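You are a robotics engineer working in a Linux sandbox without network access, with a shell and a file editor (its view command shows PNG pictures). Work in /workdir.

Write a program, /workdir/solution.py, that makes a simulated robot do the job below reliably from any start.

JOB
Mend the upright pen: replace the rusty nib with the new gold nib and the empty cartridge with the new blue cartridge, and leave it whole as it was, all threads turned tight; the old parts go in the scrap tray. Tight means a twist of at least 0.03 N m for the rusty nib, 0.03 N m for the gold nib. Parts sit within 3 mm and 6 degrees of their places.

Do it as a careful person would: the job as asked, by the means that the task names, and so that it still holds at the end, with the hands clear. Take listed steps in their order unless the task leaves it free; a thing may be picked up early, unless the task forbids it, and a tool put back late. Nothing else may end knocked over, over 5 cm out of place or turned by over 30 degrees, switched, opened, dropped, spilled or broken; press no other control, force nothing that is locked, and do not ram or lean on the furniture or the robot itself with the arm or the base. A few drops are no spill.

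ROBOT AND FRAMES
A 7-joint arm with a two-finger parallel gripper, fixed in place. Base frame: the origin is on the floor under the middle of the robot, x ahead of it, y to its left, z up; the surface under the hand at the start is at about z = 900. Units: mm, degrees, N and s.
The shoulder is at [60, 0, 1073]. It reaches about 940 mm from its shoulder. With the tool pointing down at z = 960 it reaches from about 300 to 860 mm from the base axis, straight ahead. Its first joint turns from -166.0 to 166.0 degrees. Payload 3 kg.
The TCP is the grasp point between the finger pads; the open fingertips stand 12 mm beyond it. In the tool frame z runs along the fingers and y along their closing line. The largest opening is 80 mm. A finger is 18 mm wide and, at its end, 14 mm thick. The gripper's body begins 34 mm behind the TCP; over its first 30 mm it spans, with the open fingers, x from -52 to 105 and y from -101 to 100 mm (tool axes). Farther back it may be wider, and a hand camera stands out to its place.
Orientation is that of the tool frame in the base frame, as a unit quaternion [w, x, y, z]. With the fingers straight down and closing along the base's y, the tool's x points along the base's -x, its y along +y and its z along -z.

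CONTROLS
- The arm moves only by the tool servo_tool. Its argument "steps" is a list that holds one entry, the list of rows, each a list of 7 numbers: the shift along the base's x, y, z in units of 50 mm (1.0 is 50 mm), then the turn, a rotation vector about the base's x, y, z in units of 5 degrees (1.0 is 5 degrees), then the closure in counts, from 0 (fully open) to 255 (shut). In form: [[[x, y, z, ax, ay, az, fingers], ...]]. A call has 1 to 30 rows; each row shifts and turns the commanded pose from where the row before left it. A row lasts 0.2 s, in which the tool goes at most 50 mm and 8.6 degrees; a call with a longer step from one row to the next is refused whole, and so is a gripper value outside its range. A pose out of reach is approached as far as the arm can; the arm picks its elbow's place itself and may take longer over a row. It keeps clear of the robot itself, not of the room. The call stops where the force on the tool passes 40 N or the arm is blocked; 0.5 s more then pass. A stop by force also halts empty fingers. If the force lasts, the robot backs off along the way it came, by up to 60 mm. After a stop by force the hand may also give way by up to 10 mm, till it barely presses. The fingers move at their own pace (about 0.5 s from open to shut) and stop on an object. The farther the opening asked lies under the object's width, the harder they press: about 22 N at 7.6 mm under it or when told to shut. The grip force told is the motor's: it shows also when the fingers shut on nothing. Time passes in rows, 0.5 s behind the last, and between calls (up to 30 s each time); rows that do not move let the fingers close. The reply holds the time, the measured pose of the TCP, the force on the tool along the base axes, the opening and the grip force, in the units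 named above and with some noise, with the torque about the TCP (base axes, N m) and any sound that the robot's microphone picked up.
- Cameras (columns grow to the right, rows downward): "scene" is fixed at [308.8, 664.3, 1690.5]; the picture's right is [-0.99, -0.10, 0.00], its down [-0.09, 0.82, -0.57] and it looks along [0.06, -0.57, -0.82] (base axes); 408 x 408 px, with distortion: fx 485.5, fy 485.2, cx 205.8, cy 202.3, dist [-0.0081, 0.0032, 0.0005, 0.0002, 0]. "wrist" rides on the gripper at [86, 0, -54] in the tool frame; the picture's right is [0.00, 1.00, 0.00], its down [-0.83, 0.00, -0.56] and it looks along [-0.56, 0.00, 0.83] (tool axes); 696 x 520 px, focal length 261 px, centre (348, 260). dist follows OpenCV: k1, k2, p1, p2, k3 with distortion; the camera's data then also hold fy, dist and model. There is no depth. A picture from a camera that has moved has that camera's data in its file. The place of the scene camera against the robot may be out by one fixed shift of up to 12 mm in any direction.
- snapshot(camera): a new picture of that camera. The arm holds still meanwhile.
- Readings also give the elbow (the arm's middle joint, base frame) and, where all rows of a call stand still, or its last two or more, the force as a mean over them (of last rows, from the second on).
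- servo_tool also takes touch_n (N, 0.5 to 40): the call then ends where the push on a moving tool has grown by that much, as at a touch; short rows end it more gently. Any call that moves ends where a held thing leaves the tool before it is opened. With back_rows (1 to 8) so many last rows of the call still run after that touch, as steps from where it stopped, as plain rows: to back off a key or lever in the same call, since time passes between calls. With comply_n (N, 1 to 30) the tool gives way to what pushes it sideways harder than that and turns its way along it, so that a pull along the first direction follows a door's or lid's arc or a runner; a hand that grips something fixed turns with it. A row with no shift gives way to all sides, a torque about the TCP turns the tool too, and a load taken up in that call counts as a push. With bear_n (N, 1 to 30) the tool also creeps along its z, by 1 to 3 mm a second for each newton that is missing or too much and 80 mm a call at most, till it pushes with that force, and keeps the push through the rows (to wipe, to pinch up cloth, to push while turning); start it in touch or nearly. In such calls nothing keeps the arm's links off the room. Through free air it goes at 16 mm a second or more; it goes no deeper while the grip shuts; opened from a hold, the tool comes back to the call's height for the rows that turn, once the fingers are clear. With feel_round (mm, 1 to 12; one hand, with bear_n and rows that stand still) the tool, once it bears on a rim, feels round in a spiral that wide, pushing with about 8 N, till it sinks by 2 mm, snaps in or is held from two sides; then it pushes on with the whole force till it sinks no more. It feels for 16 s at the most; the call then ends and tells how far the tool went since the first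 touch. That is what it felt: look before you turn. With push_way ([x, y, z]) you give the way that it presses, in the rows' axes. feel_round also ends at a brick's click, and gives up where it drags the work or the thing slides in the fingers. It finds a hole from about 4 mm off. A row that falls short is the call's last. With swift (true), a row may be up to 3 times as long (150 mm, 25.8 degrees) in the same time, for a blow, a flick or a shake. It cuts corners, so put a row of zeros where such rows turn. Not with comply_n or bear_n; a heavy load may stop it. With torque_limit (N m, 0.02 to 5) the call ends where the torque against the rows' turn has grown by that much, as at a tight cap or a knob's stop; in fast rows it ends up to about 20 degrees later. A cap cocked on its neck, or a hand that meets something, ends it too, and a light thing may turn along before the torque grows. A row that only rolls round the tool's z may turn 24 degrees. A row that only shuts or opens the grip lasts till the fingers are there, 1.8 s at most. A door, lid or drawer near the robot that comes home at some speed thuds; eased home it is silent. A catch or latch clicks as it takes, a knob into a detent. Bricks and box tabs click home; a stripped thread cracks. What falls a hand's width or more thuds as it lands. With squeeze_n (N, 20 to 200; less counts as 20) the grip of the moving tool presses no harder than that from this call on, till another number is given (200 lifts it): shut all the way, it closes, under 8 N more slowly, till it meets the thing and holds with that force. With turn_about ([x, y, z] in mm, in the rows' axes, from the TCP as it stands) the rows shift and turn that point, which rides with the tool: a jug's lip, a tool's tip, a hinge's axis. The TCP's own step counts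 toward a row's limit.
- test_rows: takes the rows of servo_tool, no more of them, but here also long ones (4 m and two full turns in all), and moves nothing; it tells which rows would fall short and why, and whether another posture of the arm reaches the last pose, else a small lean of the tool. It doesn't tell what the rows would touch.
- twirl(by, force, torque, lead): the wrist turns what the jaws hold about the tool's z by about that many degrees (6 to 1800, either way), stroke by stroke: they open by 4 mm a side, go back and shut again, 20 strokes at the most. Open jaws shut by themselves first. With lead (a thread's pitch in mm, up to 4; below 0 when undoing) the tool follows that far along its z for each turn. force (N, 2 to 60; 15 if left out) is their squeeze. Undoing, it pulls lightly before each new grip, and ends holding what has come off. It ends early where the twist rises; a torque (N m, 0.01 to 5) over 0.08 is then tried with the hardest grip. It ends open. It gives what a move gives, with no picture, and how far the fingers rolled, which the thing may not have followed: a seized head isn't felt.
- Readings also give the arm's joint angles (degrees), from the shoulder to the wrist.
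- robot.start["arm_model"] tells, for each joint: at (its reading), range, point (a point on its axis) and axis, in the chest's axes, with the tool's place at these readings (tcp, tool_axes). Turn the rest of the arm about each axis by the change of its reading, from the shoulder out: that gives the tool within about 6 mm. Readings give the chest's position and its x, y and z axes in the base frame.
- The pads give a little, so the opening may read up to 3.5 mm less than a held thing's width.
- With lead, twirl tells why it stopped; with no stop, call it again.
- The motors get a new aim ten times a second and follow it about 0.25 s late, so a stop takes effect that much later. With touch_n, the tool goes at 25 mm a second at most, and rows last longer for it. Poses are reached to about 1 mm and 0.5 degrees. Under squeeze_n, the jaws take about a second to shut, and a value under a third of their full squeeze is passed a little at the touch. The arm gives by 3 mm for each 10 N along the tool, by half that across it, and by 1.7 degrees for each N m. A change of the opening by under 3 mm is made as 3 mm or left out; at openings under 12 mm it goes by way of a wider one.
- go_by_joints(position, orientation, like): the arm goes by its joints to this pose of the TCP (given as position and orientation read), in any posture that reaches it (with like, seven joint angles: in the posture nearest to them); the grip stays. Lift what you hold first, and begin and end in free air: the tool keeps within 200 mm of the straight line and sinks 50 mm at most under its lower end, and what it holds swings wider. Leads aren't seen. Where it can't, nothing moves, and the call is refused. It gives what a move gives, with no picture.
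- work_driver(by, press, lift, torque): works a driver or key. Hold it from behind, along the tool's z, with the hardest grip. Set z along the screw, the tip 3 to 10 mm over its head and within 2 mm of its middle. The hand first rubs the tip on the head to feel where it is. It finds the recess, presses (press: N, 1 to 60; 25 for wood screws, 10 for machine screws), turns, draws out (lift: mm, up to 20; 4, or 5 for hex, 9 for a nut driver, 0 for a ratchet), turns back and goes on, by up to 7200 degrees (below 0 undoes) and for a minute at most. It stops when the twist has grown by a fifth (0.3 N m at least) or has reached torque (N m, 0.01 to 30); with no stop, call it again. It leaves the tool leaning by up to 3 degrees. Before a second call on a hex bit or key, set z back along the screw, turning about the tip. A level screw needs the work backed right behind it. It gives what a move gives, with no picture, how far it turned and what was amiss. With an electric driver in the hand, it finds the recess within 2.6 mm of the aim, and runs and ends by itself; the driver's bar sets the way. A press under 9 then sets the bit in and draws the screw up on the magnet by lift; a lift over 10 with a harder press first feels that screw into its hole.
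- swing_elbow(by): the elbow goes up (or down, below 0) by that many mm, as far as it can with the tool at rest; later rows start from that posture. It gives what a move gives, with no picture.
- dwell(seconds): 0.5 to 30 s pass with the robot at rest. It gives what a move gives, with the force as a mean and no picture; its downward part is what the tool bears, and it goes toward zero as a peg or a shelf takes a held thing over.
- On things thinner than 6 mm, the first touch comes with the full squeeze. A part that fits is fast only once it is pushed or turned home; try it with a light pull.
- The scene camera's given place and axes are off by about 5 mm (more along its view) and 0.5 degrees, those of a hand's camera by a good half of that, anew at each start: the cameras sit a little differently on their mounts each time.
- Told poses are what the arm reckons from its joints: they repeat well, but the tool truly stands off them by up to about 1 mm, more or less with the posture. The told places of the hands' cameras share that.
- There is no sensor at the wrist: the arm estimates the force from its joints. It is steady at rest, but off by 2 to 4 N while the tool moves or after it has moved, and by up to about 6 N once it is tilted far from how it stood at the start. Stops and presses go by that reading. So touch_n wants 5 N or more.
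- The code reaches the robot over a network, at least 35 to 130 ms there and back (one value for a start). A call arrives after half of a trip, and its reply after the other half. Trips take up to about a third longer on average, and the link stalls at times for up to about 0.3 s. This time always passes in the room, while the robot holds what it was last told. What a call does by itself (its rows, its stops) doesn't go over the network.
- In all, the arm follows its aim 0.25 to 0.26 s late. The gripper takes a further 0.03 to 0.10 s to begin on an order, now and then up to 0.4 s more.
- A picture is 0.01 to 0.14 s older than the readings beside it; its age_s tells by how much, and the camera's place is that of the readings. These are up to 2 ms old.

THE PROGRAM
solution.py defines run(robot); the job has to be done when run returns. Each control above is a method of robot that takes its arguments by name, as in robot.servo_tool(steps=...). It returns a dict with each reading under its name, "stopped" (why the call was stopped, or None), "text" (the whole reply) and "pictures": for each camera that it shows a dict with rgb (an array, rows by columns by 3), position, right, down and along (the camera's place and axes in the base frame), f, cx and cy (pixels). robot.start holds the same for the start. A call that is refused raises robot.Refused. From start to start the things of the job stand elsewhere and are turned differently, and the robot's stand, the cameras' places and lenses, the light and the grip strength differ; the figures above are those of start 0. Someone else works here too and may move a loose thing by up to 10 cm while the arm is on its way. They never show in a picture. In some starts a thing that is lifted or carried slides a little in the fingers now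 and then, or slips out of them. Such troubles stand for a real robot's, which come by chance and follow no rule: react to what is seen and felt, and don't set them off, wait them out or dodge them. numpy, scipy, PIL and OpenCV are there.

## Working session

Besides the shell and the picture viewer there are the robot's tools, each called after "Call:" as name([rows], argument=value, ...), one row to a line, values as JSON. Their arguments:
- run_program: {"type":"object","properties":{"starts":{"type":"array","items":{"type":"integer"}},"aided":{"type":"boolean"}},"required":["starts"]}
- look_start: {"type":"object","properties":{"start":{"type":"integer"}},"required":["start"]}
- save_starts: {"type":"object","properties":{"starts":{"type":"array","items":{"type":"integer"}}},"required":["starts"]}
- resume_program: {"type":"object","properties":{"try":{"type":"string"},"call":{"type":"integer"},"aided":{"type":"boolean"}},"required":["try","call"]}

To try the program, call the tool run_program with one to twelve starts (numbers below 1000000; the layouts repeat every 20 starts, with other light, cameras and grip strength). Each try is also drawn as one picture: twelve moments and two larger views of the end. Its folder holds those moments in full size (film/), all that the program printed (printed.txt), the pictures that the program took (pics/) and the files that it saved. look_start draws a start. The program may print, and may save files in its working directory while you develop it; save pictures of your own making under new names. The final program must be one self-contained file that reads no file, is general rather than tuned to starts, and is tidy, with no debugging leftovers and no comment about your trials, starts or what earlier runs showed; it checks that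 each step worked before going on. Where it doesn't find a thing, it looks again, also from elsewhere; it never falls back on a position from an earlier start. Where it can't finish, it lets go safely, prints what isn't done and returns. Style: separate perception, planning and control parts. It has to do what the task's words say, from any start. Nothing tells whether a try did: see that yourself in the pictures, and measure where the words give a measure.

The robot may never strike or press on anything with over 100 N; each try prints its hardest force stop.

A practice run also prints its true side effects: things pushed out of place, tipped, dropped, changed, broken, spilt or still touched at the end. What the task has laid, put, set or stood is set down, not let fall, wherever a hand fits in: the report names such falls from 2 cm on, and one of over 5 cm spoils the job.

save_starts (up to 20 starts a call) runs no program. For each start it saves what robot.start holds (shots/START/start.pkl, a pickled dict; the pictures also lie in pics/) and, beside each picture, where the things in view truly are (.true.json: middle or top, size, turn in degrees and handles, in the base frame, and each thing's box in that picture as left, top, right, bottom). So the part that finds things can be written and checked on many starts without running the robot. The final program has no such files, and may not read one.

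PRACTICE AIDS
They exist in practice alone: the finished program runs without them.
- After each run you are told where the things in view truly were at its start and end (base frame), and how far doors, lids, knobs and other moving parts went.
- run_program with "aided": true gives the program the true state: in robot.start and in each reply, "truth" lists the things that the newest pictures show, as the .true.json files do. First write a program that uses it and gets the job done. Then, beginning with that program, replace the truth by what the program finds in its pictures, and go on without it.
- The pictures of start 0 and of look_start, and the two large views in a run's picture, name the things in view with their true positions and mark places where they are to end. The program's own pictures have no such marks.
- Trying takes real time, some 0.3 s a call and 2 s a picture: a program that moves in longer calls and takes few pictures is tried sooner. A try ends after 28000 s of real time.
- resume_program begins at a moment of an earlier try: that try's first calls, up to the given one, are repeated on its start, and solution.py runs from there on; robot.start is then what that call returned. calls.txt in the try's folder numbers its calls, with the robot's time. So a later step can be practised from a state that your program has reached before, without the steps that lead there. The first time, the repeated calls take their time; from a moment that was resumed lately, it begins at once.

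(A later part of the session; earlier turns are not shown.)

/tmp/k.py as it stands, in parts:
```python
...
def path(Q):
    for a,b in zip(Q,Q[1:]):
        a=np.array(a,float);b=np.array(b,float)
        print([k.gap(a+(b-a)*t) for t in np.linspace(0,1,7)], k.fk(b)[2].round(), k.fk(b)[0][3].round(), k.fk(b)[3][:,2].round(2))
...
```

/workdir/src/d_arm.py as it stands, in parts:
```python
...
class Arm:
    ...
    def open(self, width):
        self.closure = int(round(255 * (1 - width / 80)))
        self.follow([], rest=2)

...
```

Call:
run_program(starts=[1,2,3,4,5,8,9,10,12,13,14,16], aided=true)

```text
start 1: the program ran to its end; ended at 44 s after 24 calls; force stops 0; side effects: none; picture: runs/037_start1/film.png
truly, at the start (base frame, mm): blue cartridge middle [373.0, 480.0, 941.0], turned -84.0 degrees; gold nib middle [368.0, 525.0, 957.0], turned -84.0 degrees; pen cap middle [419.0, 360.0, 1017.0], turned -90.0 degrees; scrap tray top [420.0, 210.0, 904.0], turned -90.0 degrees; hot foil press lever middle [793.0, 123.0, 1222.0], turned to -0.0 degrees (shut 0.0, open 65.0); padded envelope middle [575.0, -95.0, 903.0], turned -88.0 degrees; blank jotter middle [600.0, 65.0, 903.0], turned -91.0 degrees; scrap tray middle [420.0, 210.0, 909.0], turned -90.0 degrees; padded envelope middle [675.0, -95.0, 903.0], turned -87.0 degrees
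truly, at the end (base frame, mm): blue cartridge middle [373.0, 480.0, 941.0], turned -84.0 degrees; gold nib middle [368.0, 525.0, 957.0], turned -84.0 degrees; pen cap middle [419.0, 360.0, 1017.0], turned -90.0 degrees; scrap tray top [420.0, 210.0, 904.0], turned -90.0 degrees; scrap tray middle [420.0, 210.0, 909.0], turned -90.0 degrees; pen barrel middle [420.0, 360.0, 943.0], turned -90.0 degrees; blank jotter middle [600.0, 65.0, 903.0], turned -91.0 degrees; spares block middle [373.0, 480.0, 915.0], turned -84.0 degrees; blank jotter middle [600.0, 445.0, 903.0], turned -94.0 degrees; padded envelope middle [575.0, -95.0, 903.0], turned -88.0 degrees; hot foil press lever middle [793.0, 123.0, 1222.0], turned to -0.0 degrees (shut 0.0, open 65.0); hot foil press table middle [798.0, 230.0, 921.0], slid to 0.0 (shut 0.0, open 130.0); blank jotter middle [600.0, 550.0, 903.0], turned -87.0 degrees; padded envelope middle [675.0, -95.0, 903.0], turned -87.0 degrees
truly, parts that move: hot foil press lever turns from 0 (shut) to 65 (open) degrees: -0 at the start, -0 to -0 on the way, -0 at the end; hot foil press ram slides from 0 (shut) to 36 (open) mm: -0 at the start, -0 to -0 on the way, -0 at the end; hot foil press table slides from 0 (shut) to 130 (open) mm: 0 at the start, 0 to 0 on the way, 0 at the end; hot foil press power switch turns from -45 (shut) to 45 (open) degrees: -45 at the start, -45 to -45 on the way, -45 at the end; hot foil press die slides from 0 (shut) to 18 (open) mm: -0 at the start, -0 to -0 on the way, -0 at the end

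start 2: the program ran to its end; ended at 43 s after 24 calls; force stops 0; side effects: none; picture: runs/037_start2/film.png
truly, at the start (base frame, mm): blue cartridge middle [327.0, 478.0, 941.0], turned -92.0 degrees; gold nib middle [328.0, 523.0, 957.0], turned -92.0 degrees; pen cap middle [369.0, 310.0, 1017.0], turned -90.0 degrees; scrap tray top [370.0, 160.0, 904.0], turned -90.0 degrees; scrap tray middle [370.0, 160.0, 909.0], turned -90.0 degrees; pen barrel middle [370.0, 310.0, 943.0], turned -90.0 degrees; hot foil press lever middle [743.0, 73.0, 1222.0], turned to -0.0 degrees (shut 0.0, open 65.0); blank jotter middle [550.0, 15.0, 903.0], turned -91.0 degrees; hot foil press ram middle [755.0, 180.0, 1086.0], slid to -0.0 (shut 0.0, open 36.0)
truly, at the end (base frame, mm): blue cartridge middle [327.0, 478.0, 941.0], turned -92.0 degrees; gold nib middle [328.0, 523.0, 957.0], turned -92.0 degrees; pen cap middle [369.0, 310.0, 1017.0], turned -90.0 degrees; scrap tray top [370.0, 160.0, 904.0], turned -90.0 degrees; scrap tray middle [370.0, 160.0, 909.0], turned -90.0 degrees; pen barrel middle [370.0, 310.0, 943.0], turned -90.0 degrees; blank jotter middle [550.0, 15.0, 903.0], turned -91.0 degrees; blank jotter middle [550.0, 395.0, 903.0], turned -94.0 degrees; maker bench drawer one middle [397.0, 285.0, 750.0], slid to 0.0 (shut 0.0, open 331.0); spares block middle [327.0, 478.0, 915.0], turned -92.0 degrees; padded envelope middle [525.0, -145.0, 903.0], turned -88.0 degrees; hot foil press table middle [748.0, 180.0, 921.0], slid to 0.0 (shut 0.0, open 130.0); blank jotter middle [550.0, 500.0, 903.0], turned -87.0 degrees; padded envelope middle [625.0, -145.0, 903.0], turned -87.0 degrees
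truly, parts that move: hot foil press lever turns from 0 (shut) to 65 (open) degrees: -0 at the start, -0 to -0 on the way, -0 at the end; hot foil press ram slides from 0 (shut) to 36 (open) mm: -0 at the start, -0 to -0 on the way, -0 at the end; maker bench drawer one slides from 0 (shut) to 331 (open) mm: 0 at the start, 0 to 0 on the way, 0 at the end; hot foil press table slides from 0 (shut) to 130 (open) mm: 0 at the start, 0 to 0 on the way, 0 at the end; hot foil press power switch turns from -45 (shut) to 45 (open) degrees: -45 at the start, -45 to -45 on the way, -45 at the end; hot foil press die slides from 0 (shut) to 18 (open) mm: -0 at the start, -0 to -0 on the way, -0 at the end

start 3: the program ran to its end; ended at 42 s after 24 calls; force stops 0; side effects: none; picture: runs/037_start3/film.png
truly, at the start (base frame, mm): blue cartridge middle [387.0, 383.0, 941.0], turned -74.0 degrees; gold nib middle [375.0, 426.0, 957.0], turned -74.0 degrees; pen cap middle [369.0, 260.0, 1017.0], turned -90.0 degrees; scrap tray top [392.0, 163.0, 904.0], turned -175.0 degrees; pen barrel middle [370.0, 260.0, 943.0], turned -90.0 degrees; scrap tray middle [392.0, 163.0, 909.0], turned -175.0 degrees; hot foil press lever middle [743.0, 23.0, 1222.0], turned to -0.0 degrees (shut 0.0, open 65.0); hot foil press ram middle [755.0, 130.0, 1086.0], slid to -0.0 (shut 0.0, open 36.0); spares block middle [387.0, 383.0, 915.0], turned -74.0 degrees; blank jotter middle [550.0, 345.0, 903.0], turned -94.0 degrees; hot foil press die middle [755.0, 130.0, 969.0], slid to -0.0 (shut 0.0, open 18.0); blank jotter middle [550.0, -35.0, 903.0], turned -91.0 degrees; hot foil press power switch middle [770.0, 320.0, 986.0], turned to -45.0 degrees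 (shut -45.0, open 45.0); blank jotter middle [550.0, 450.0, 903.0], turned -87.0 degrees; hot foil press table middle [748.0, 130.0, 921.0], slid to 0.0 (shut 0.0, open 130.0)
truly, at the end (base frame, mm): blue cartridge middle [387.0, 383.0, 941.0], turned -74.0 degrees; gold nib middle [375.0, 426.0, 957.0], turned -74.0 degrees; pen cap middle [369.0, 260.0, 1017.0], turned -90.0 degrees; scrap tray top [392.0, 163.0, 904.0], turned -175.0 degrees; pen barrel middle [370.0, 260.0, 943.0], turned -90.0 degrees; scrap tray middle [392.0, 163.0, 909.0], turned -175.0 degrees; spares block middle [387.0, 383.0, 915.0], turned -74.0 degrees; blank jotter middle [550.0, 345.0, 903.0], turned -94.0 degrees; blank jotter middle [550.0, -35.0, 903.0], turned -91.0 degrees; maker bench drawer one middle [397.0, 235.0, 750.0], slid to 0.0 (shut 0.0, open 331.0); blank jotter middle [550.0, 450.0, 903.0], turned -87.0 degrees
truly, parts that move: hot foil press lever turns from 0 (shut) to 65 (open) degrees: -0 at the start, -0 to -0 on the way, -0 at the end; hot foil press ram slides from 0 (shut) to 36 (open) mm: -0 at the start, -0 to -0 on the way, -0 at the end; hot foil press die slides from 0 (shut) to 18 (open) mm: -0 at the start, -0 to -0 on the way, -0 at the end; hot foil press power switch turns from -45 (shut) to 45 (open) degrees: -45 at the start, -45 to -45 on the way, -45 at the end; hot foil press table slides from 0 (shut) to 130 (open) mm: 0 at the start, 0 to 0 on the way, 0 at the end; maker bench drawer one slides from 0 (shut) to 331 (open) mm: 0 at the start, 0 to 0 on the way, 0 at the end

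start 4: the program ran to its end; ended at 43 s after 24 calls; force stops 0; side effects: none; picture: runs/037_start4/film.png
truly, at the start (base frame, mm): blue cartridge middle [477.0, 454.0, 941.0], turned -65.0 degrees; gold nib middle [458.0, 495.0, 957.0], turned -65.0 degrees; pen cap middle [519.0, 260.0, 1017.0], turned -90.0 degrees; scrap tray top [520.0, 110.0, 904.0], turned -90.0 degrees; pen barrel middle [520.0, 260.0, 943.0], turned -90.0 degrees; scrap tray middle [520.0, 110.0, 909.0], turned -90.0 degrees; spares block middle [477.0, 454.0, 915.0], turned -65.0 degrees; blank jotter middle [700.0, 345.0, 903.0], turned -94.0 degrees
truly, at the end (base frame, mm): blue cartridge middle [477.0, 454.0, 941.0], turned -65.0 degrees; gold nib middle [458.0, 495.0, 957.0], turned -65.0 degrees; pen cap middle [519.0, 260.0, 1017.0], turned -90.0 degrees; scrap tray top [520.0, 110.0, 904.0], turned -90.0 degrees; scrap tray middle [520.0, 110.0, 909.0], turned -90.0 degrees; pen barrel middle [520.0, 260.0, 943.0], turned -90.0 degrees; blank jotter middle [700.0, -35.0, 903.0], turned -91.0 degrees; blank jotter middle [700.0, 345.0, 903.0], turned -94.0 degrees; padded envelope middle [675.0, -195.0, 903.0], turned -88.0 degrees; spares block middle [477.0, 454.0, 915.0], turned -65.0 degrees; hot foil press table middle [898.0, 130.0, 921.0], slid to 0.0 (shut 0.0, open 130.0); blank jotter middle [700.0, 450.0, 903.0], turned -87.0 degrees
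truly, parts that move: hot foil press ram slides from 0 (shut) to 36 (open) mm: -0 at the start, -0 to -0 on the way, -0 at the end; hot foil press lever turns from 0 (shut) to 65 (open) degrees: -0 at the start, -0 to -0 on the way, -0 at the end; hot foil press power switch turns from -45 (shut) to 45 (open) degrees: -45 at the start, -45 to -45 on the way, -45 at the end; hot foil press die slides from 0 (shut) to 18 (open) mm: -0 at the start, -0 to -0 on the way, -0 at the end; hot foil press table slides from 0 (shut) to 130 (open) mm: 0 at the start, 0 to 0 on the way, 0 at the end

start 5: the program ran to its end; ended at 43 s after 24 calls; force stops 0; side effects: none; picture: runs/037_start5/film.png
truly, at the start (base frame, mm): blue cartridge middle [341.0, 334.0, 941.0], turned -90.0 degrees; gold nib middle [342.0, 379.0, 957.0], turned -90.0 degrees; pen cap middle [469.0, 210.0, 1017.0], turned -90.0 degrees; scrap tray top [470.0, 60.0, 904.0], turned -90.0 degrees; spares block middle [341.0, 334.0, 915.0], turned -90.0 degrees; pen barrel middle [470.0, 210.0, 943.0], turned -90.0 degrees; scrap tray middle [470.0, 60.0, 909.0], turned -90.0 degrees
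truly, at the end (base frame, mm): blue cartridge middle [341.0, 334.0, 941.0], turned -90.0 degrees; gold nib middle [342.0, 379.0, 957.0], turned -90.0 degrees; pen cap middle [469.0, 210.0, 1017.0], turned -90.0 degrees; scrap tray top [470.0, 60.0, 904.0], turned -90.0 degrees; scrap tray middle [470.0, 60.0, 909.0], turned -90.0 degrees; pen barrel middle [470.0, 210.0, 943.0], turned -90.0 degrees; blank jotter middle [650.0, -85.0, 903.0], turned -91.0 degrees; spares block middle [341.0, 334.0, 915.0], turned -90.0 degrees; blank jotter middle [650.0, 295.0, 903.0], turned -94.0 degrees; hot foil press table middle [848.0, 80.0, 921.0], slid to 0.0 (shut 0.0, open 130.0); blank jotter middle [650.0, 400.0, 903.0], turned -87.0 degrees
truly, parts that move: hot foil press ram slides from 0 (shut) to 36 (open) mm: -0 at the start, -0 to -0 on the way, -0 at the end; hot foil press lever turns from 0 (shut) to 65 (open) degrees: -0 at the start, -0 to -0 on the way, -0 at the end; hot foil press power switch turns from -45 (shut) to 45 (open) degrees: -45 at the start, -45 to -45 on the way, -45 at the end; hot foil press die slides from 0 (shut) to 18 (open) mm: -0 at the start, -0 to -0 on the way, -0 at the end; hot foil press table slides from 0 (shut) to 130 (open) mm: 0 at the start, 0 to 0 on the way, 0 at the end; maker bench drawer one slides from 0 (shut) to 331 (open) mm: 0 at the start, 0 to 0 on the way, 0 at the end

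start 8: the program ran to its end; ended at 45 s after 24 calls; force stops 0; side effects: none; picture: runs/037_start8/film.png
truly, at the start (base frame, mm): blue cartridge middle [56.0, 557.0, 941.0], turned -43.0 degrees; gold nib middle [23.0, 587.0, 957.0], turned -43.0 degrees; pen cap middle [183.0, 551.0, 1017.0], turned -45.0 degrees; scrap tray top [290.0, 445.0, 904.0], turned -45.0 degrees; hot foil press lever middle [615.0, 647.0, 1222.0], turned to -0.0 degrees (shut 0.0, open 65.0); scrap tray middle [290.0, 445.0, 909.0], turned -45.0 degrees; blank jotter middle [520.0, 470.0, 903.0], turned -46.0 degrees
truly, at the end (base frame, mm): blue cartridge middle [56.0, 557.0, 941.0], turned -43.0 degrees; gold nib middle [23.0, 587.0, 957.0], turned -43.0 degrees; pen cap middle [183.0, 551.0, 1017.0], turned -45.0 degrees; scrap tray top [290.0, 445.0, 904.0], turned -45.0 degrees; scrap tray middle [290.0, 445.0, 909.0], turned -45.0 degrees; pen barrel middle [184.0, 552.0, 943.0], turned -45.0 degrees; blank jotter middle [520.0, 470.0, 903.0], turned -46.0 degrees; spares block middle [56.0, 557.0, 915.0], turned -43.0 degrees; blank jotter middle [251.0, 739.0, 903.0], turned -49.0 degrees; maker bench drawer one middle [220.0, 553.0, 750.0], slid to 0.0 (shut 0.0, open 331.0); hot foil press ram middle [548.0, 732.0, 1086.0], slid to -0.0 (shut 0.0, open 36.0); padded envelope middle [615.0, 339.0, 903.0], turned -43.0 degrees; hot foil press die middle [548.0, 732.0, 969.0], slid to -0.0 (shut 0.0, open 18.0); hot foil press lever middle [615.0, 647.0, 1222.0], turned to -0.0 degrees (shut 0.0, open 65.0); hot foil press table middle [543.0, 727.0, 921.0], slid to 0.0 (shut 0.0, open 130.0); blank jotter middle [177.0, 813.0, 903.0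], turned -42.0 degrees
truly, parts that move: hot foil press lever turns from 0 (shut) to 65 (open) degrees: -0 at the start, -0 to -0 on the way, -0 at the end; hot foil press ram slides from 0 (shut) to 36 (open) mm: -0 at the start, -0 to -0 on the way, -0 at the end; maker bench drawer one slides from 0 (shut) to 331 (open) mm: 0 at the start, 0 to 0 on the way, 0 at the end; hot foil press power switch turns from -45 (shut) to 45 (open) degrees: -45 at the start, -45 to -45 on the way, -45 at the end; hot foil press die slides from 0 (shut) to 18 (open) mm: -0 at the start, -0 to -0 on the way, -0 at the end; hot foil press table slides from 0 (shut) to 130 (open) mm: 0 at the start, 0 to 0 on the way, 0 at the end

start 9: the program ran to its end; ended at 53 s after 27 calls; force stops 0; side effects: none; picture: runs/037_start9/film.png
truly, at the start (base frame, mm): blue cartridge middle [43.0, 549.0, 941.0], turned -16.0 degrees; gold nib middle [0.0, 561.0, 957.0], turned -16.0 degrees; pen cap middle [183.0, 480.0, 1017.0], turned -45.0 degrees; scrap tray top [290.0, 375.0, 904.0], turned -45.0 degrees; spares block middle [43.0, 549.0, 915.0], turned -16.0 degrees; pen barrel middle [184.0, 481.0, 943.0], turned -45.0 degrees
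truly, at the end (base frame, mm): blue cartridge middle [43.0, 549.0, 941.0], turned -16.0 degrees; gold nib middle [0.0, 561.0, 957.0], turned -16.0 degrees; pen cap middle [183.0, 480.0, 1017.0], turned -45.0 degrees; scrap tray top [290.0, 375.0, 904.0], turned -45.0 degrees; scrap tray middle [290.0, 375.0, 909.0], turned -45.0 degrees; pen barrel middle [184.0, 481.0, 943.0], turned -45.0 degrees; blank jotter middle [520.0, 400.0, 903.0], turned -46.0 degrees; spares block middle [43.0, 549.0, 915.0], turned -16.0 degrees; blank jotter middle [251.0, 668.0, 903.0], turned -49.0 degrees; blank jotter middle [177.0, 742.0, 903.0], turned -42.0 degrees
truly, parts that move: hot foil press ram slides from 0 (shut) to 36 (open) mm: -0 at the start, -0 to -0 on the way, -0 at the end; hot foil press lever turns from 0 (shut) to 65 (open) degrees: -0 at the start, -0 to -0 on the way, -0 at the end; hot foil press power switch turns from -45 (shut) to 45 (open) degrees: -45 at the start, -45 to -45 on the way, -45 at the end; hot foil press die slides from 0 (shut) to 18 (open) mm: -0 at the start, -0 to -0 on the way, -0 at the end; hot foil press table slides from 0 (shut) to 130 (open) mm: 0 at the start, 0 to 0 on the way, 0 at the end

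start 10: the program ran to its end; ended at 43 s after 24 calls; force stops 0; side effects: none; picture: runs/037_start10/film.png
truly, at the start (base frame, mm): blue cartridge middle [337.0, 473.0, 941.0], turned -119.0 degrees; gold nib middle [359.0, 513.0, 957.0], turned -119.0 degrees; pen cap middle [419.0, 310.0, 1017.0], turned -90.0 degrees; scrap tray top [420.0, 160.0, 904.0], turned -90.0 degrees; spares block middle [337.0, 473.0, 915.0], turned -119.0 degrees; pen barrel middle [420.0, 310.0, 943.0], turned -90.0 degrees
truly, at the end (base frame, mm): blue cartridge middle [337.0, 473.0, 941.0], turned -119.0 degrees; gold nib middle [359.0, 513.0, 957.0], turned -119.0 degrees; pen cap middle [419.0, 310.0, 1017.0], turned -90.0 degrees; scrap tray top [420.0, 160.0, 904.0], turned -90.0 degrees; scrap tray middle [420.0, 160.0, 909.0], turned -90.0 degrees; pen barrel middle [420.0, 310.0, 943.0], turned -90.0 degrees; blank jotter middle [600.0, 395.0, 903.0], turned -94.0 degrees; spares block middle [337.0, 473.0, 915.0], turned -119.0 degrees; hot foil press table middle [798.0, 180.0, 921.0], slid to 0.0 (shut 0.0, open 130.0); blank jotter middle [600.0, 500.0, 903.0], turned -87.0 degrees
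truly, parts that move: hot foil press ram slides from 0 (shut) to 36 (open) mm: -0 at the start, -0 to -0 on the way, -0 at the end; hot foil press lever turns from 0 (shut) to 65 (open) degrees: -0 at the start, -0 to -0 on the way, -0 at the end; hot foil press table slides from 0 (shut) to 130 (open) mm: 0 at the start, 0 to 0 on the way, 0 at the end; hot foil press power switch turns from -45 (shut) to 45 (open) degrees: -45 at the start, -45 to -45 on the way, -45 at the end; hot foil press die slides from 0 (shut) to 18 (open) mm: -0 at the start, -0 to -0 on the way, -0 at the end; maker bench drawer one slides from 0 (shut) to 331 (open) mm: 0 at the start, 0 to 0 on the way, 0 at the end

start 12: the program ran to its end; ended at 44 s after 24 calls; force stops 0; side effects: none; picture: runs/037_start12/film.png
truly, at the start (base frame, mm): blue cartridge middle [113.0, 657.0, 941.0], turned -44.0 degrees; gold nib middle [80.0, 688.0, 957.0], turned -44.0 degrees; pen cap middle [148.0, 515.0, 1017.0], turned -45.0 degrees; scrap tray top [255.0, 410.0, 904.0], turned -45.0 degrees; scrap tray middle [255.0, 410.0, 909.0], turned -45.0 degrees; hot foil press lever middle [580.0, 612.0, 1222.0], turned to -0.0 degrees (shut 0.0, open 65.0); blank jotter middle [484.0, 435.0, 903.0], turned -46.0 degrees; pen barrel middle [148.0, 516.0, 943.0], turned -45.0 degrees; padded envelope middle [580.0, 304.0, 903.0], turned -43.0 degrees
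truly, at the end (base frame, mm): blue cartridge middle [113.0, 657.0, 941.0], turned -44.0 degrees; gold nib middle [80.0, 688.0, 957.0], turned -44.0 degrees; pen cap middle [148.0, 515.0, 1017.0], turned -45.0 degrees; scrap tray top [255.0, 410.0, 904.0], turned -45.0 degrees; scrap tray middle [255.0, 410.0, 909.0], turned -45.0 degrees; pen barrel middle [148.0, 516.0, 943.0], turned -45.0 degrees; blank jotter middle [484.0, 435.0, 903.0], turned -46.0 degrees; spares block middle [113.0, 657.0, 915.0], turned -44.0 degrees; blank jotter middle [216.0, 704.0, 903.0], turned -49.0 degrees; padded envelope middle [580.0, 304.0, 903.0], turned -43.0 degrees; hot foil press table middle [508.0, 692.0, 921.0], slid to 0.0 (shut 0.0, open 130.0); blank jotter middle [141.0, 778.0, 903.0], turned -42.0 degrees; padded envelope middle [651.0, 375.0, 903.0], turned -42.0 degrees
truly, parts that move: hot foil press lever turns from 0 (shut) to 65 (open) degrees: -0 at the start, -0 to -0 on the way, -0 at the end; hot foil press ram slides from 0 (shut) to 36 (open) mm: -0 at the start, -0 to -0 on the way, -0 at the end; hot foil press table slides from 0 (shut) to 130 (open) mm: 0 at the start, 0 to 0 on the way, 0 at the end; hot foil press power switch turns from -45 (shut) to 45 (open) degrees: -45 at the start, -45 to -45 on the way, -45 at the end; hot foil press die slides from 0 (shut) to 18 (open) mm: -0 at the start, -0 to -0 on the way, -0 at the end

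start 13: the program ran to its end; ended at 45 s after 24 calls; force stops 0; side effects: none; picture: runs/037_start13/film.png
truly, at the start (base frame, mm): blue cartridge middle [271.0, 224.0, 941.0], turned -87.0 degrees; gold nib middle [268.0, 269.0, 957.0], turned -87.0 degrees; pen cap middle [369.0, 210.0, 1017.0], turned -90.0 degrees; scrap tray top [370.0, 60.0, 904.0], turned -90.0 degrees; hot foil press lever middle [743.0, -27.0, 1222.0], turned to -0.0 degrees (shut 0.0, open 65.0); hot foil press ram middle [755.0, 80.0, 1086.0], slid to -0.0 (shut 0.0, open 36.0); blank jotter middle [550.0, -85.0, 903.0], turned -91.0 degrees; scrap tray middle [370.0, 60.0, 909.0], turned -90.0 degrees; hot foil press die middle [755.0, 80.0, 969.0], slid to -0.0 (shut 0.0, open 18.0); padded envelope middle [525.0, -245.0, 903.0], turned -88.0 degrees; padded envelope middle [625.0, -245.0, 903.0], turned -87.0 degrees; hot foil press table middle [748.0, 80.0, 921.0], slid to 0.0 (shut 0.0, open 130.0); pen barrel middle [370.0, 210.0, 943.0], turned -90.0 degrees; blank jotter middle [550.0, 295.0, 903.0], turned -94.0 degrees; hot foil press power switch middle [770.0, 270.0, 986.0], turned to -45.0 degrees (shut -45.0, open 45.0)
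truly, at the end (base frame, mm): blue cartridge middle [271.0, 224.0, 941.0], turned -87.0 degrees; gold nib middle [268.0, 269.0, 957.0], turned -87.0 degrees; pen cap middle [369.0, 210.0, 1017.0], turned -90.0 degrees; scrap tray top [370.0, 60.0, 904.0], turned -90.0 degrees; scrap tray middle [370.0, 60.0, 909.0], turned -90.0 degrees; pen barrel middle [370.0, 210.0, 943.0], turned -90.0 degrees; spares block middle [271.0, 224.0, 915.0], turned -87.0 degrees; blank jotter middle [550.0, -85.0, 903.0], turned -91.0 degrees; blank jotter middle [550.0, 295.0, 903.0], turned -94.0 degrees; maker bench drawer one middle [397.0, 185.0, 750.0], slid to 0.0 (shut 0.0, open 331.0); hot foil press ram middle [755.0, 80.0, 1086.0], slid to -0.0 (shut 0.0, open 36.0); hot foil press die middle [755.0, 80.0, 969.0], slid to -0.0 (shut 0.0, open 18.0); hot foil press lever middle [743.0, -27.0, 1222.0], turned to -0.0 degrees (shut 0.0, open 65.0); hot foil press table middle [748.0, 80.0, 921.0], slid to 0.0 (shut 0.0, open 130.0); blank jotter middle [550.0, 400.0, 903.0], turned -87.0 degrees
truly, parts that move: hot foil press lever turns from 0 (shut) to 65 (open) degrees: -0 at the start, -0 to -0 on the way, -0 at the end; hot foil press ram slides from 0 (shut) to 36 (open) mm: -0 at the start, -0 to -0 on the way, -0 at the end; hot foil press die slides from 0 (shut) to 18 (open) mm: -0 at the start, -0 to -0 on the way, -0 at the end; hot foil press table slides from 0 (shut) to 130 (open) mm: 0 at the start, 0 to 0 on the way, 0 at the end; hot foil press power switch turns from -45 (shut) to 45 (open) degrees: -45 at the start, -45 to -45 on the way, -45 at the end; maker bench drawer one slides from 0 (shut) to 331 (open) mm: 0 at the start, 0 to 0 on the way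, 0 at the end

start 14: the program ran to its end; ended at 46 s after 24 calls; force stops 0; side effects: none; picture: runs/037_start14/film.png
truly, at the start (base frame, mm): blue cartridge middle [106.0, 493.0, 941.0], turned -72.0 degrees; gold nib middle [91.0, 536.0, 957.0], turned -72.0 degrees; pen cap middle [218.0, 515.0, 1017.0], turned -45.0 degrees; scrap tray top [325.0, 410.0, 904.0], turned -45.0 degrees; spares block middle [106.0, 493.0, 915.0], turned -72.0 degrees; pen barrel middle [219.0, 516.0, 943.0], turned -45.0 degrees
truly, at the end (base frame, mm): blue cartridge middle [106.0, 493.0, 941.0], turned -72.0 degrees; gold nib middle [91.0, 536.0, 957.0], turned -72.0 degrees; pen cap middle [218.0, 515.0, 1017.0], turned -45.0 degrees; scrap tray top [325.0, 410.0, 904.0], turned -45.0 degrees; scrap tray middle [325.0, 410.0, 909.0], turned -45.0 degrees; pen barrel middle [219.0, 516.0, 943.0], turned -45.0 degrees; spares block middle [106.0, 493.0, 915.0], turned -72.0 degrees; blank jotter middle [555.0, 435.0, 903.0], turned -46.0 degrees; blank jotter middle [286.0, 704.0, 903.0], turned -49.0 degrees; hot foil press table middle [578.0, 692.0, 921.0], slid to 0.0 (shut 0.0, open 130.0); blank jotter middle [212.0, 778.0, 903.0], turned -42.0 degrees
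truly, parts that move: hot foil press ram slides from 0 (shut) to 36 (open) mm: -0 at the start, -0 to -0 on the way, -0 at the end; hot foil press lever turns from 0 (shut) to 65 (open) degrees: -0 at the start, -0 to -0 on the way, -0 at the end; hot foil press power switch turns from -45 (shut) to 45 (open) degrees: -45 at the start, -45 to -45 on the way, -45 at the end; hot foil press die slides from 0 (shut) to 18 (open) mm: -0 at the start, -0 to -0 on the way, -0 at the end; hot foil press table slides from 0 (shut) to 130 (open) mm: 0 at the start, 0 to 0 on the way, 0 at the end; maker bench drawer one slides from 0 (shut) to 331 (open) mm: 0 at the start, 0 to 0 on the way, 0 at the end

start 16: the program ran to its end; ended at 43 s after 24 calls; force stops 0; side effects: none; picture: runs/037_start16/film.png
truly, at the start (base frame, mm): blue cartridge middle [281.0, 330.0, 941.0], turned -77.0 degrees; gold nib middle [270.0, 374.0, 957.0], turned -77.0 degrees; pen cap middle [369.0, 310.0, 1017.0], turned -90.0 degrees; scrap tray top [370.0, 160.0, 904.0], turned -90.0 degrees; spares block middle [281.0, 330.0, 915.0], turned -77.0 degrees; pen barrel middle [370.0, 310.0, 943.0], turned -90.0 degrees
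truly, at the end (base frame, mm): blue cartridge middle [281.0, 330.0, 941.0], turned -77.0 degrees; gold nib middle [270.0, 374.0, 957.0], turned -77.0 degrees; pen cap middle [369.0, 310.0, 1017.0], turned -90.0 degrees; scrap tray top [370.0, 160.0, 904.0], turned -90.0 degrees; scrap tray middle [370.0, 160.0, 909.0], turned -90.0 degrees; pen barrel middle [370.0, 310.0, 943.0], turned -90.0 degrees; spares block middle [281.0, 330.0, 915.0], turned -77.0 degrees; blank jotter middle [550.0, 15.0, 903.0], turned -91.0 degrees; blank jotter middle [550.0, 395.0, 903.0], turned -94.0 degrees; blank jotter middle [550.0, 500.0, 903.0], turned -87.0 degrees
truly, parts that move: hot foil press ram slides from 0 (shut) to 36 (open) mm: -0 at the start, -0 to -0 on the way, -0 at the end; hot foil press table slides from 0 (shut) to 130 (open) mm: 0 at the start, 0 to 0 on the way, 0 at the end; hot foil press power switch turns from -45 (shut) to 45 (open) degrees: -45 at the start, -45 to -45 on the way, -45 at the end; hot foil press die slides from 0 (shut) to 18 (open) mm: -0 at the start, -0 to -0 on the way, -0 at the end; maker bench drawer one slides from 0 (shut) to 331 (open) mm: 0 at the start, 0 to 0 on the way, 0 at the end
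```

```bash
cd /workdir && cat > dev/data.py <<'E'
import pickle, glob, numpy as np
def load(s, run='037'):
    d=pickle.load(open(f'/workdir/runs/{run}_start{s}/data.pkl','rb'))
    d['by']={x['name']:x for x in d['shots']}
    T={}
    for x in d['shots']:
        for t in x['truth']:
            if 'centre' in t: T.setdefault(t['name'],t)
    d['T']=T
    return d
STARTS=[1,2,3,4,5,8,9,10,12,13,14,16]
E
python3 - <<'E'
import sys; sys.path.insert(0,'dev')
from data import *
from PIL import Image
W=Image.new('RGB',(480*4,400*3))
for i,s in enumerate(STARTS):
    d=load(s); W.paste(Image.fromarray(d['by']['blk0']['pic']['rgb']).crop((108,70,588,470)),(i%4*480,i//4*400))
W.save('/tmp/m.png')
E
```

```text
(no output)
```

View /tmp/m.png

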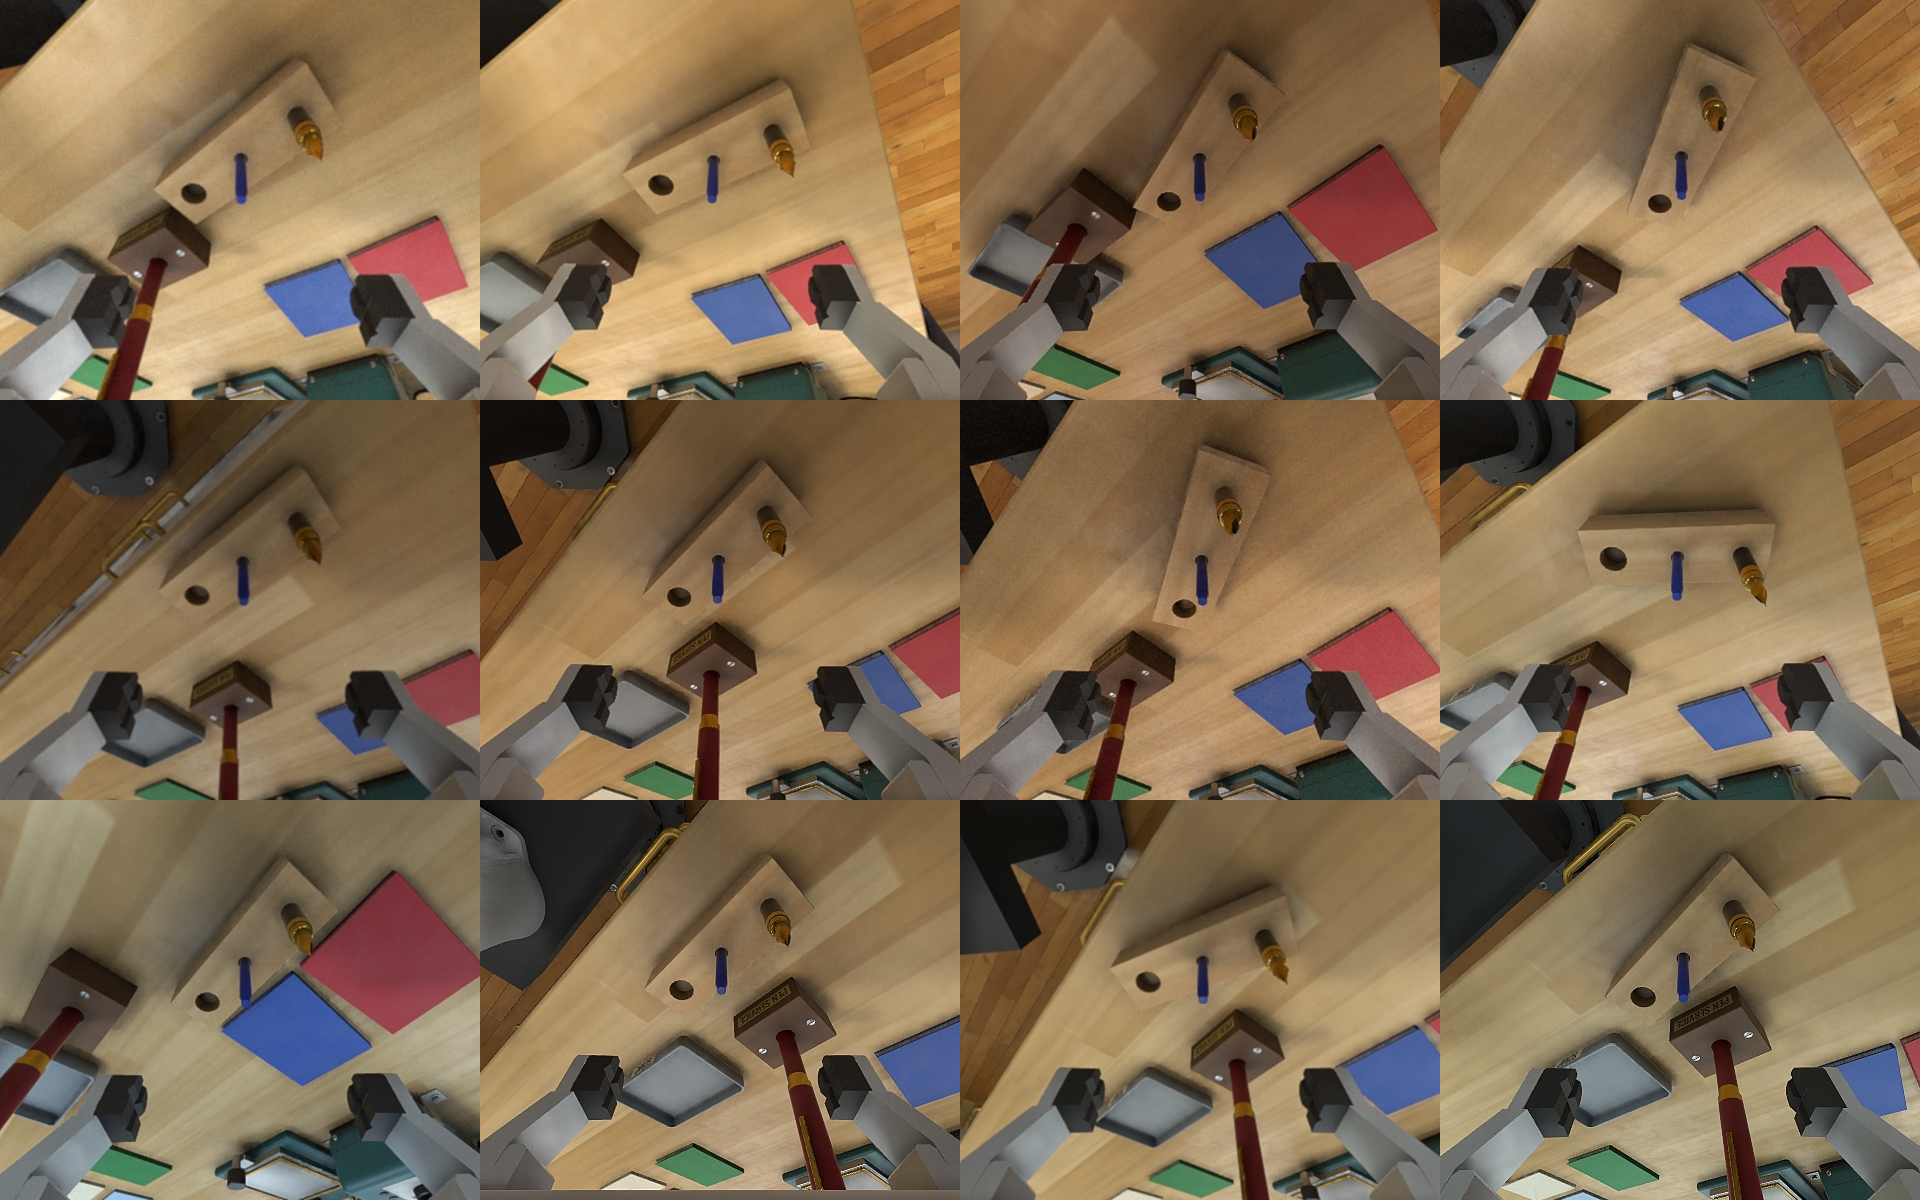

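```bash
cd /workdir && python3 - <<'E'
import sys; sys.path.insert(0,'dev')
from data import *
from PIL import Image
W=Image.new('RGB',(1900,1000))
for i,(s,n) in enumerate([(1,'pen0'),(5,'pen1'),(13,'pen2')]):
    d=load(s); W.paste(Image.fromarray(d['by'][n]['pic']['rgb']).crop((295,125,405,325)).resize((330,600),Image.BICUBIC),(i*330,0))
for i,(s,n) in enumerate([(10,'blk0'),(5,'blk2')]):
    d=load(s); W.paste(Image.fromarray(d['by'][n]['pic']['rgb']).crop((245,150,465,275)).resize((880,500),Image.BICUBIC),(1000,i*500))
d=load(9); W.paste(Image.fromarray(d['by']['tray']['pic']['rgb']).crop((150,80,550,280)).resize((800,400),Image.BICUBIC),(0,600))
W.save('/tmp/m.png')
E
```

```text
(no output)
```

View /tmp/m.png

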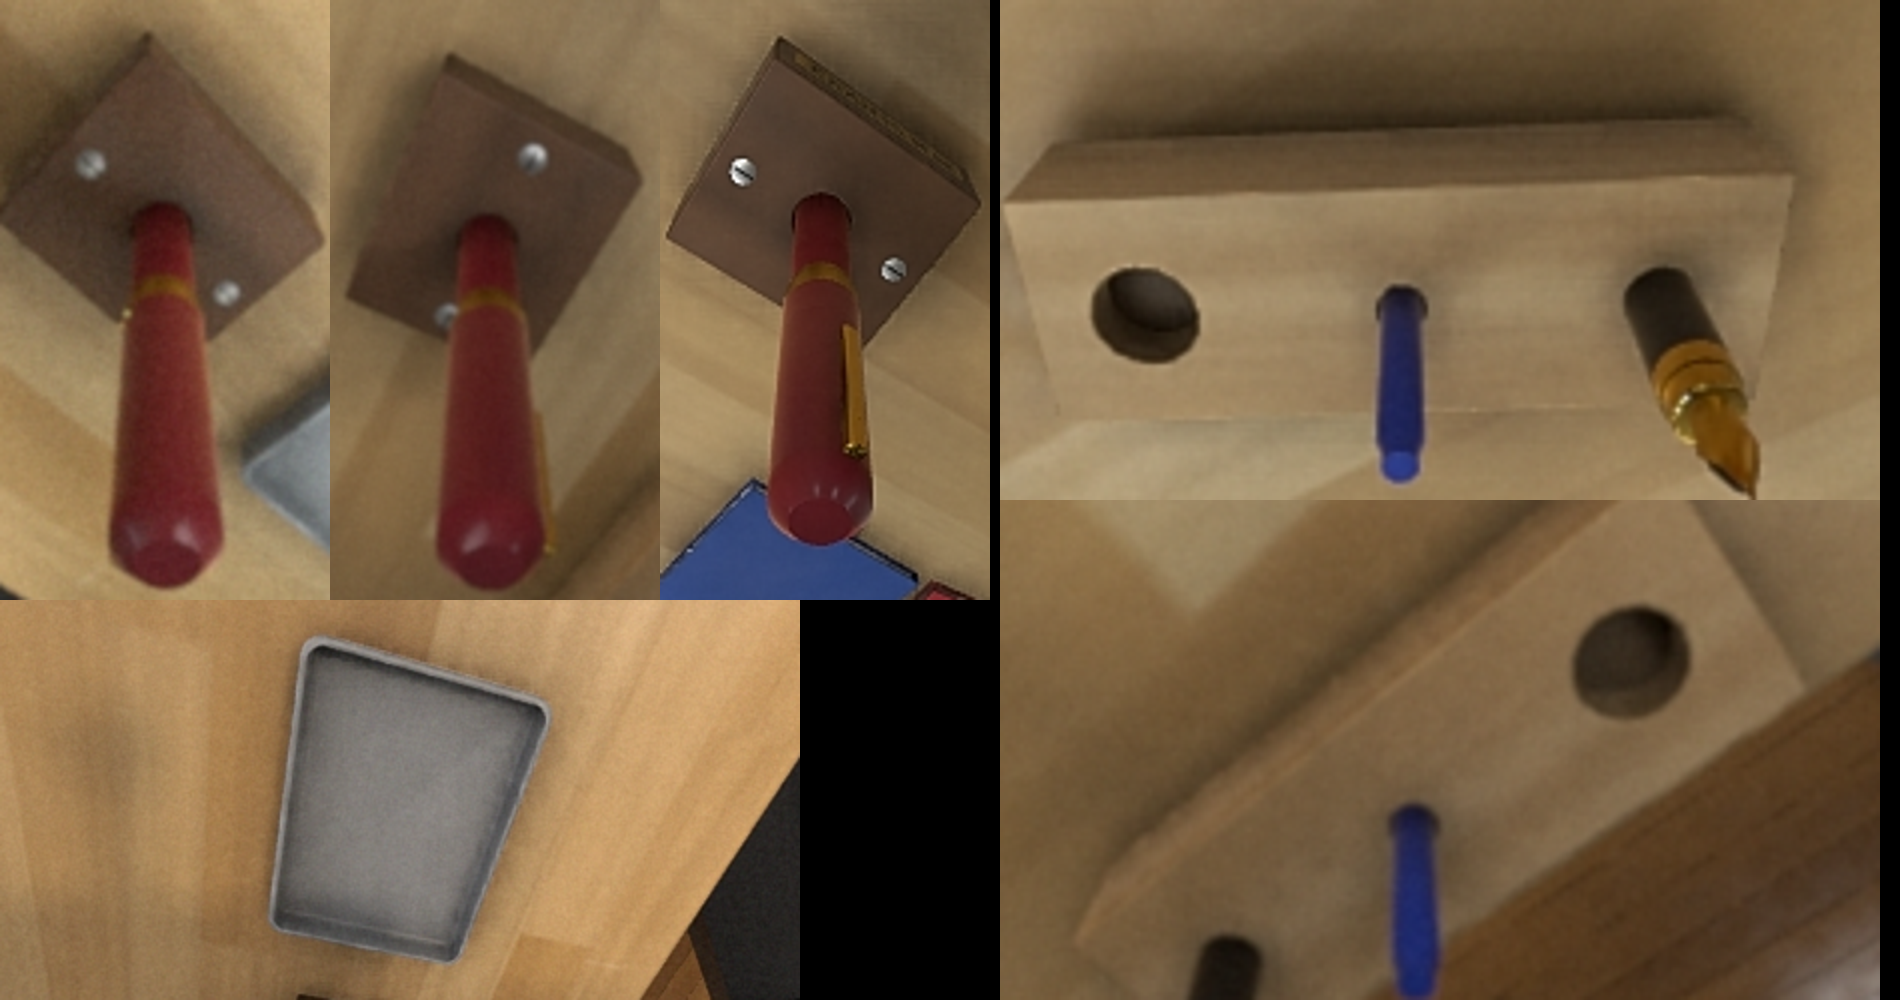

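```bash
cd /workdir && cat > /tmp/c.py <<'E'
import sys,os; sys.path.insert(0,'dev')
from data import *
import cv2
def proj(p,X):
    d=np.array(X)-p['position']; z=d@p['along']; return int(round(p['cx']+p['f']*(d@p['right'])/z)),int(round(p['cy']+p['f']*(d@p['down'])/z))
def col(p,X):
    u,v=proj(p,X); c=p['rgb'][v-1:v+2,u-1:u+2].reshape(-1,3).mean(0)+6; return np.log([c[0]/c[1],c[2]/c[1]]).tolist()+[c.mean()]
rows={}
for s in STARTS:
    d=load(s); T=d['T']; pen=np.array(T['pen barrel']['centre']); b=np.array(T['blue cartridge']['centre']); a=np.radians(T['blue cartridge']['yaw']); e=np.array([np.cos(a),np.sin(a),0])
    Z=lambda p,z: np.array([p[0],p[1],z],float)
    for k in range(4):
        p=d['by']['pen%d'%k]['pic']; q=d['by']['blk%d'%k]['pic']
        for n,c in dict(cap=col(p,Z(pen,1030)),barrel=col(p,Z(pen,940)),stand=col(p,Z(pen+[20,20,0],930)),blue=col(q,Z(b,960)),hole=col(q,Z(b+45*e,930)),block=col(q,Z(b+22*e,930)),nib=col(q,Z(b-45*e,938)),hand=(lambda c:np.log([c[0]/c[1],c[2]/c[1]]).tolist()+[c.mean()])(q['rgb'][505:].reshape(-1,3).mean(0)+6)).items(): rows.setdefault(n,[]).append(c)
    p=d['by']['tray']['pic']; t=np.array(T['scrap tray']['centre'])
    rows.setdefault('tray',[]).append(col(p,Z(t,904))); rows.setdefault('wood',[]).append(col(p,Z(t+[-0,-110,0],900)))
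for n,v in rows.items(): print(n.ljust(7),*[np.percentile(np.array(v)[:,i],[0,10,50,90,100]).round(2) for i in range(3)])
D=[pickle.load(open(f'shots/{s}/start.pkl','rb'))['pictures']['scene'] for s in os.listdir('shots')]
print(D[0].keys(), np.abs([p.get('dist',[0]*5) for p in D]).max(0), [int(p['f']) for p in D][:20], {p['rgb'].shape for p in D}, max(abs(p.get('fy',p['f'])-p['f']) for p in D))
print(load(1)['by']['pen0']['pic'].keys())
E
python3 /tmp/c.py
```

```text
cap     [0.71 0.83 0.92 1.05 1.07] [-0.58 -0.24 -0.07  0.01  0.07] [34.41 42.22 51.07 67.34 76.19]
barrel  [0.91 1.04 1.12 1.25 1.3 ] [-0.25 -0.15 -0.02  0.04  0.11] [30.59 34.23 42.67 57.11 61.63]
stand   [0.14 0.21 0.3  0.68 0.82] [-0.48 -0.36 -0.28 -0.18 -0.09] [ 48.63  53.97  73.15  85.33 126.19]
blue    [-0.36 -0.26 -0.11  0.19  0.23] [-0.34  0.24  0.77  0.87  0.96] [ 38.26  45.31  60.02  87.89 136.93]
hole    [0.1  0.15 0.25 0.36 0.42] [-0.66 -0.52 -0.36 -0.29 -0.19] [24.63 27.31 46.96 63.39 74.48]
block   [0.08 0.12 0.18 0.25 0.27] [-0.4  -0.37 -0.32 -0.26  0.33] [ 95.33 114.3  130.96 145.63 155.85]
nib     [0.12 0.16 0.27 0.41 0.52] [-1.18 -0.93 -0.38 -0.23 -0.15] [21.81 26.97 37.5  62.87 81.26]
hand    [-0.03  0.02  0.08  0.16  0.21] [-0.16 -0.14 -0.08 -0.04  0.01] [ 87.81 104.41 127.55 177.68 208.18]
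tray    [-0.13 -0.09 -0.04  0.03  0.05] [-0.06 -0.05  0.01  0.03  0.09] [113.74 123.8  137.35 163.83 165.78]
wood    [0.05 0.08 0.13 0.2  0.29] [-0.42 -0.36 -0.27 -0.23 -0.19] [119.85 154.63 170.04 204.01 207.11]
dict_keys(['position', 'right', 'down', 'along', 'f', 'cx', 'cy', 'fy', 'dist', 'model', 'age_s', 'rgb']) [0.0081 0.0032 0.0005 0.0002 0.    ] [529, 545, 438, 491, 545, 541, 460, 544, 522, 545, 440, 494, 461, 545, 472, 415, 545, 498, 513, 467] {(408, 408, 3)} 0.3000000000000682
dict_keys(['position', 'right', 'down', 'along', 'f', 'cx', 'cy', 'age_s', 'rgb'])
```

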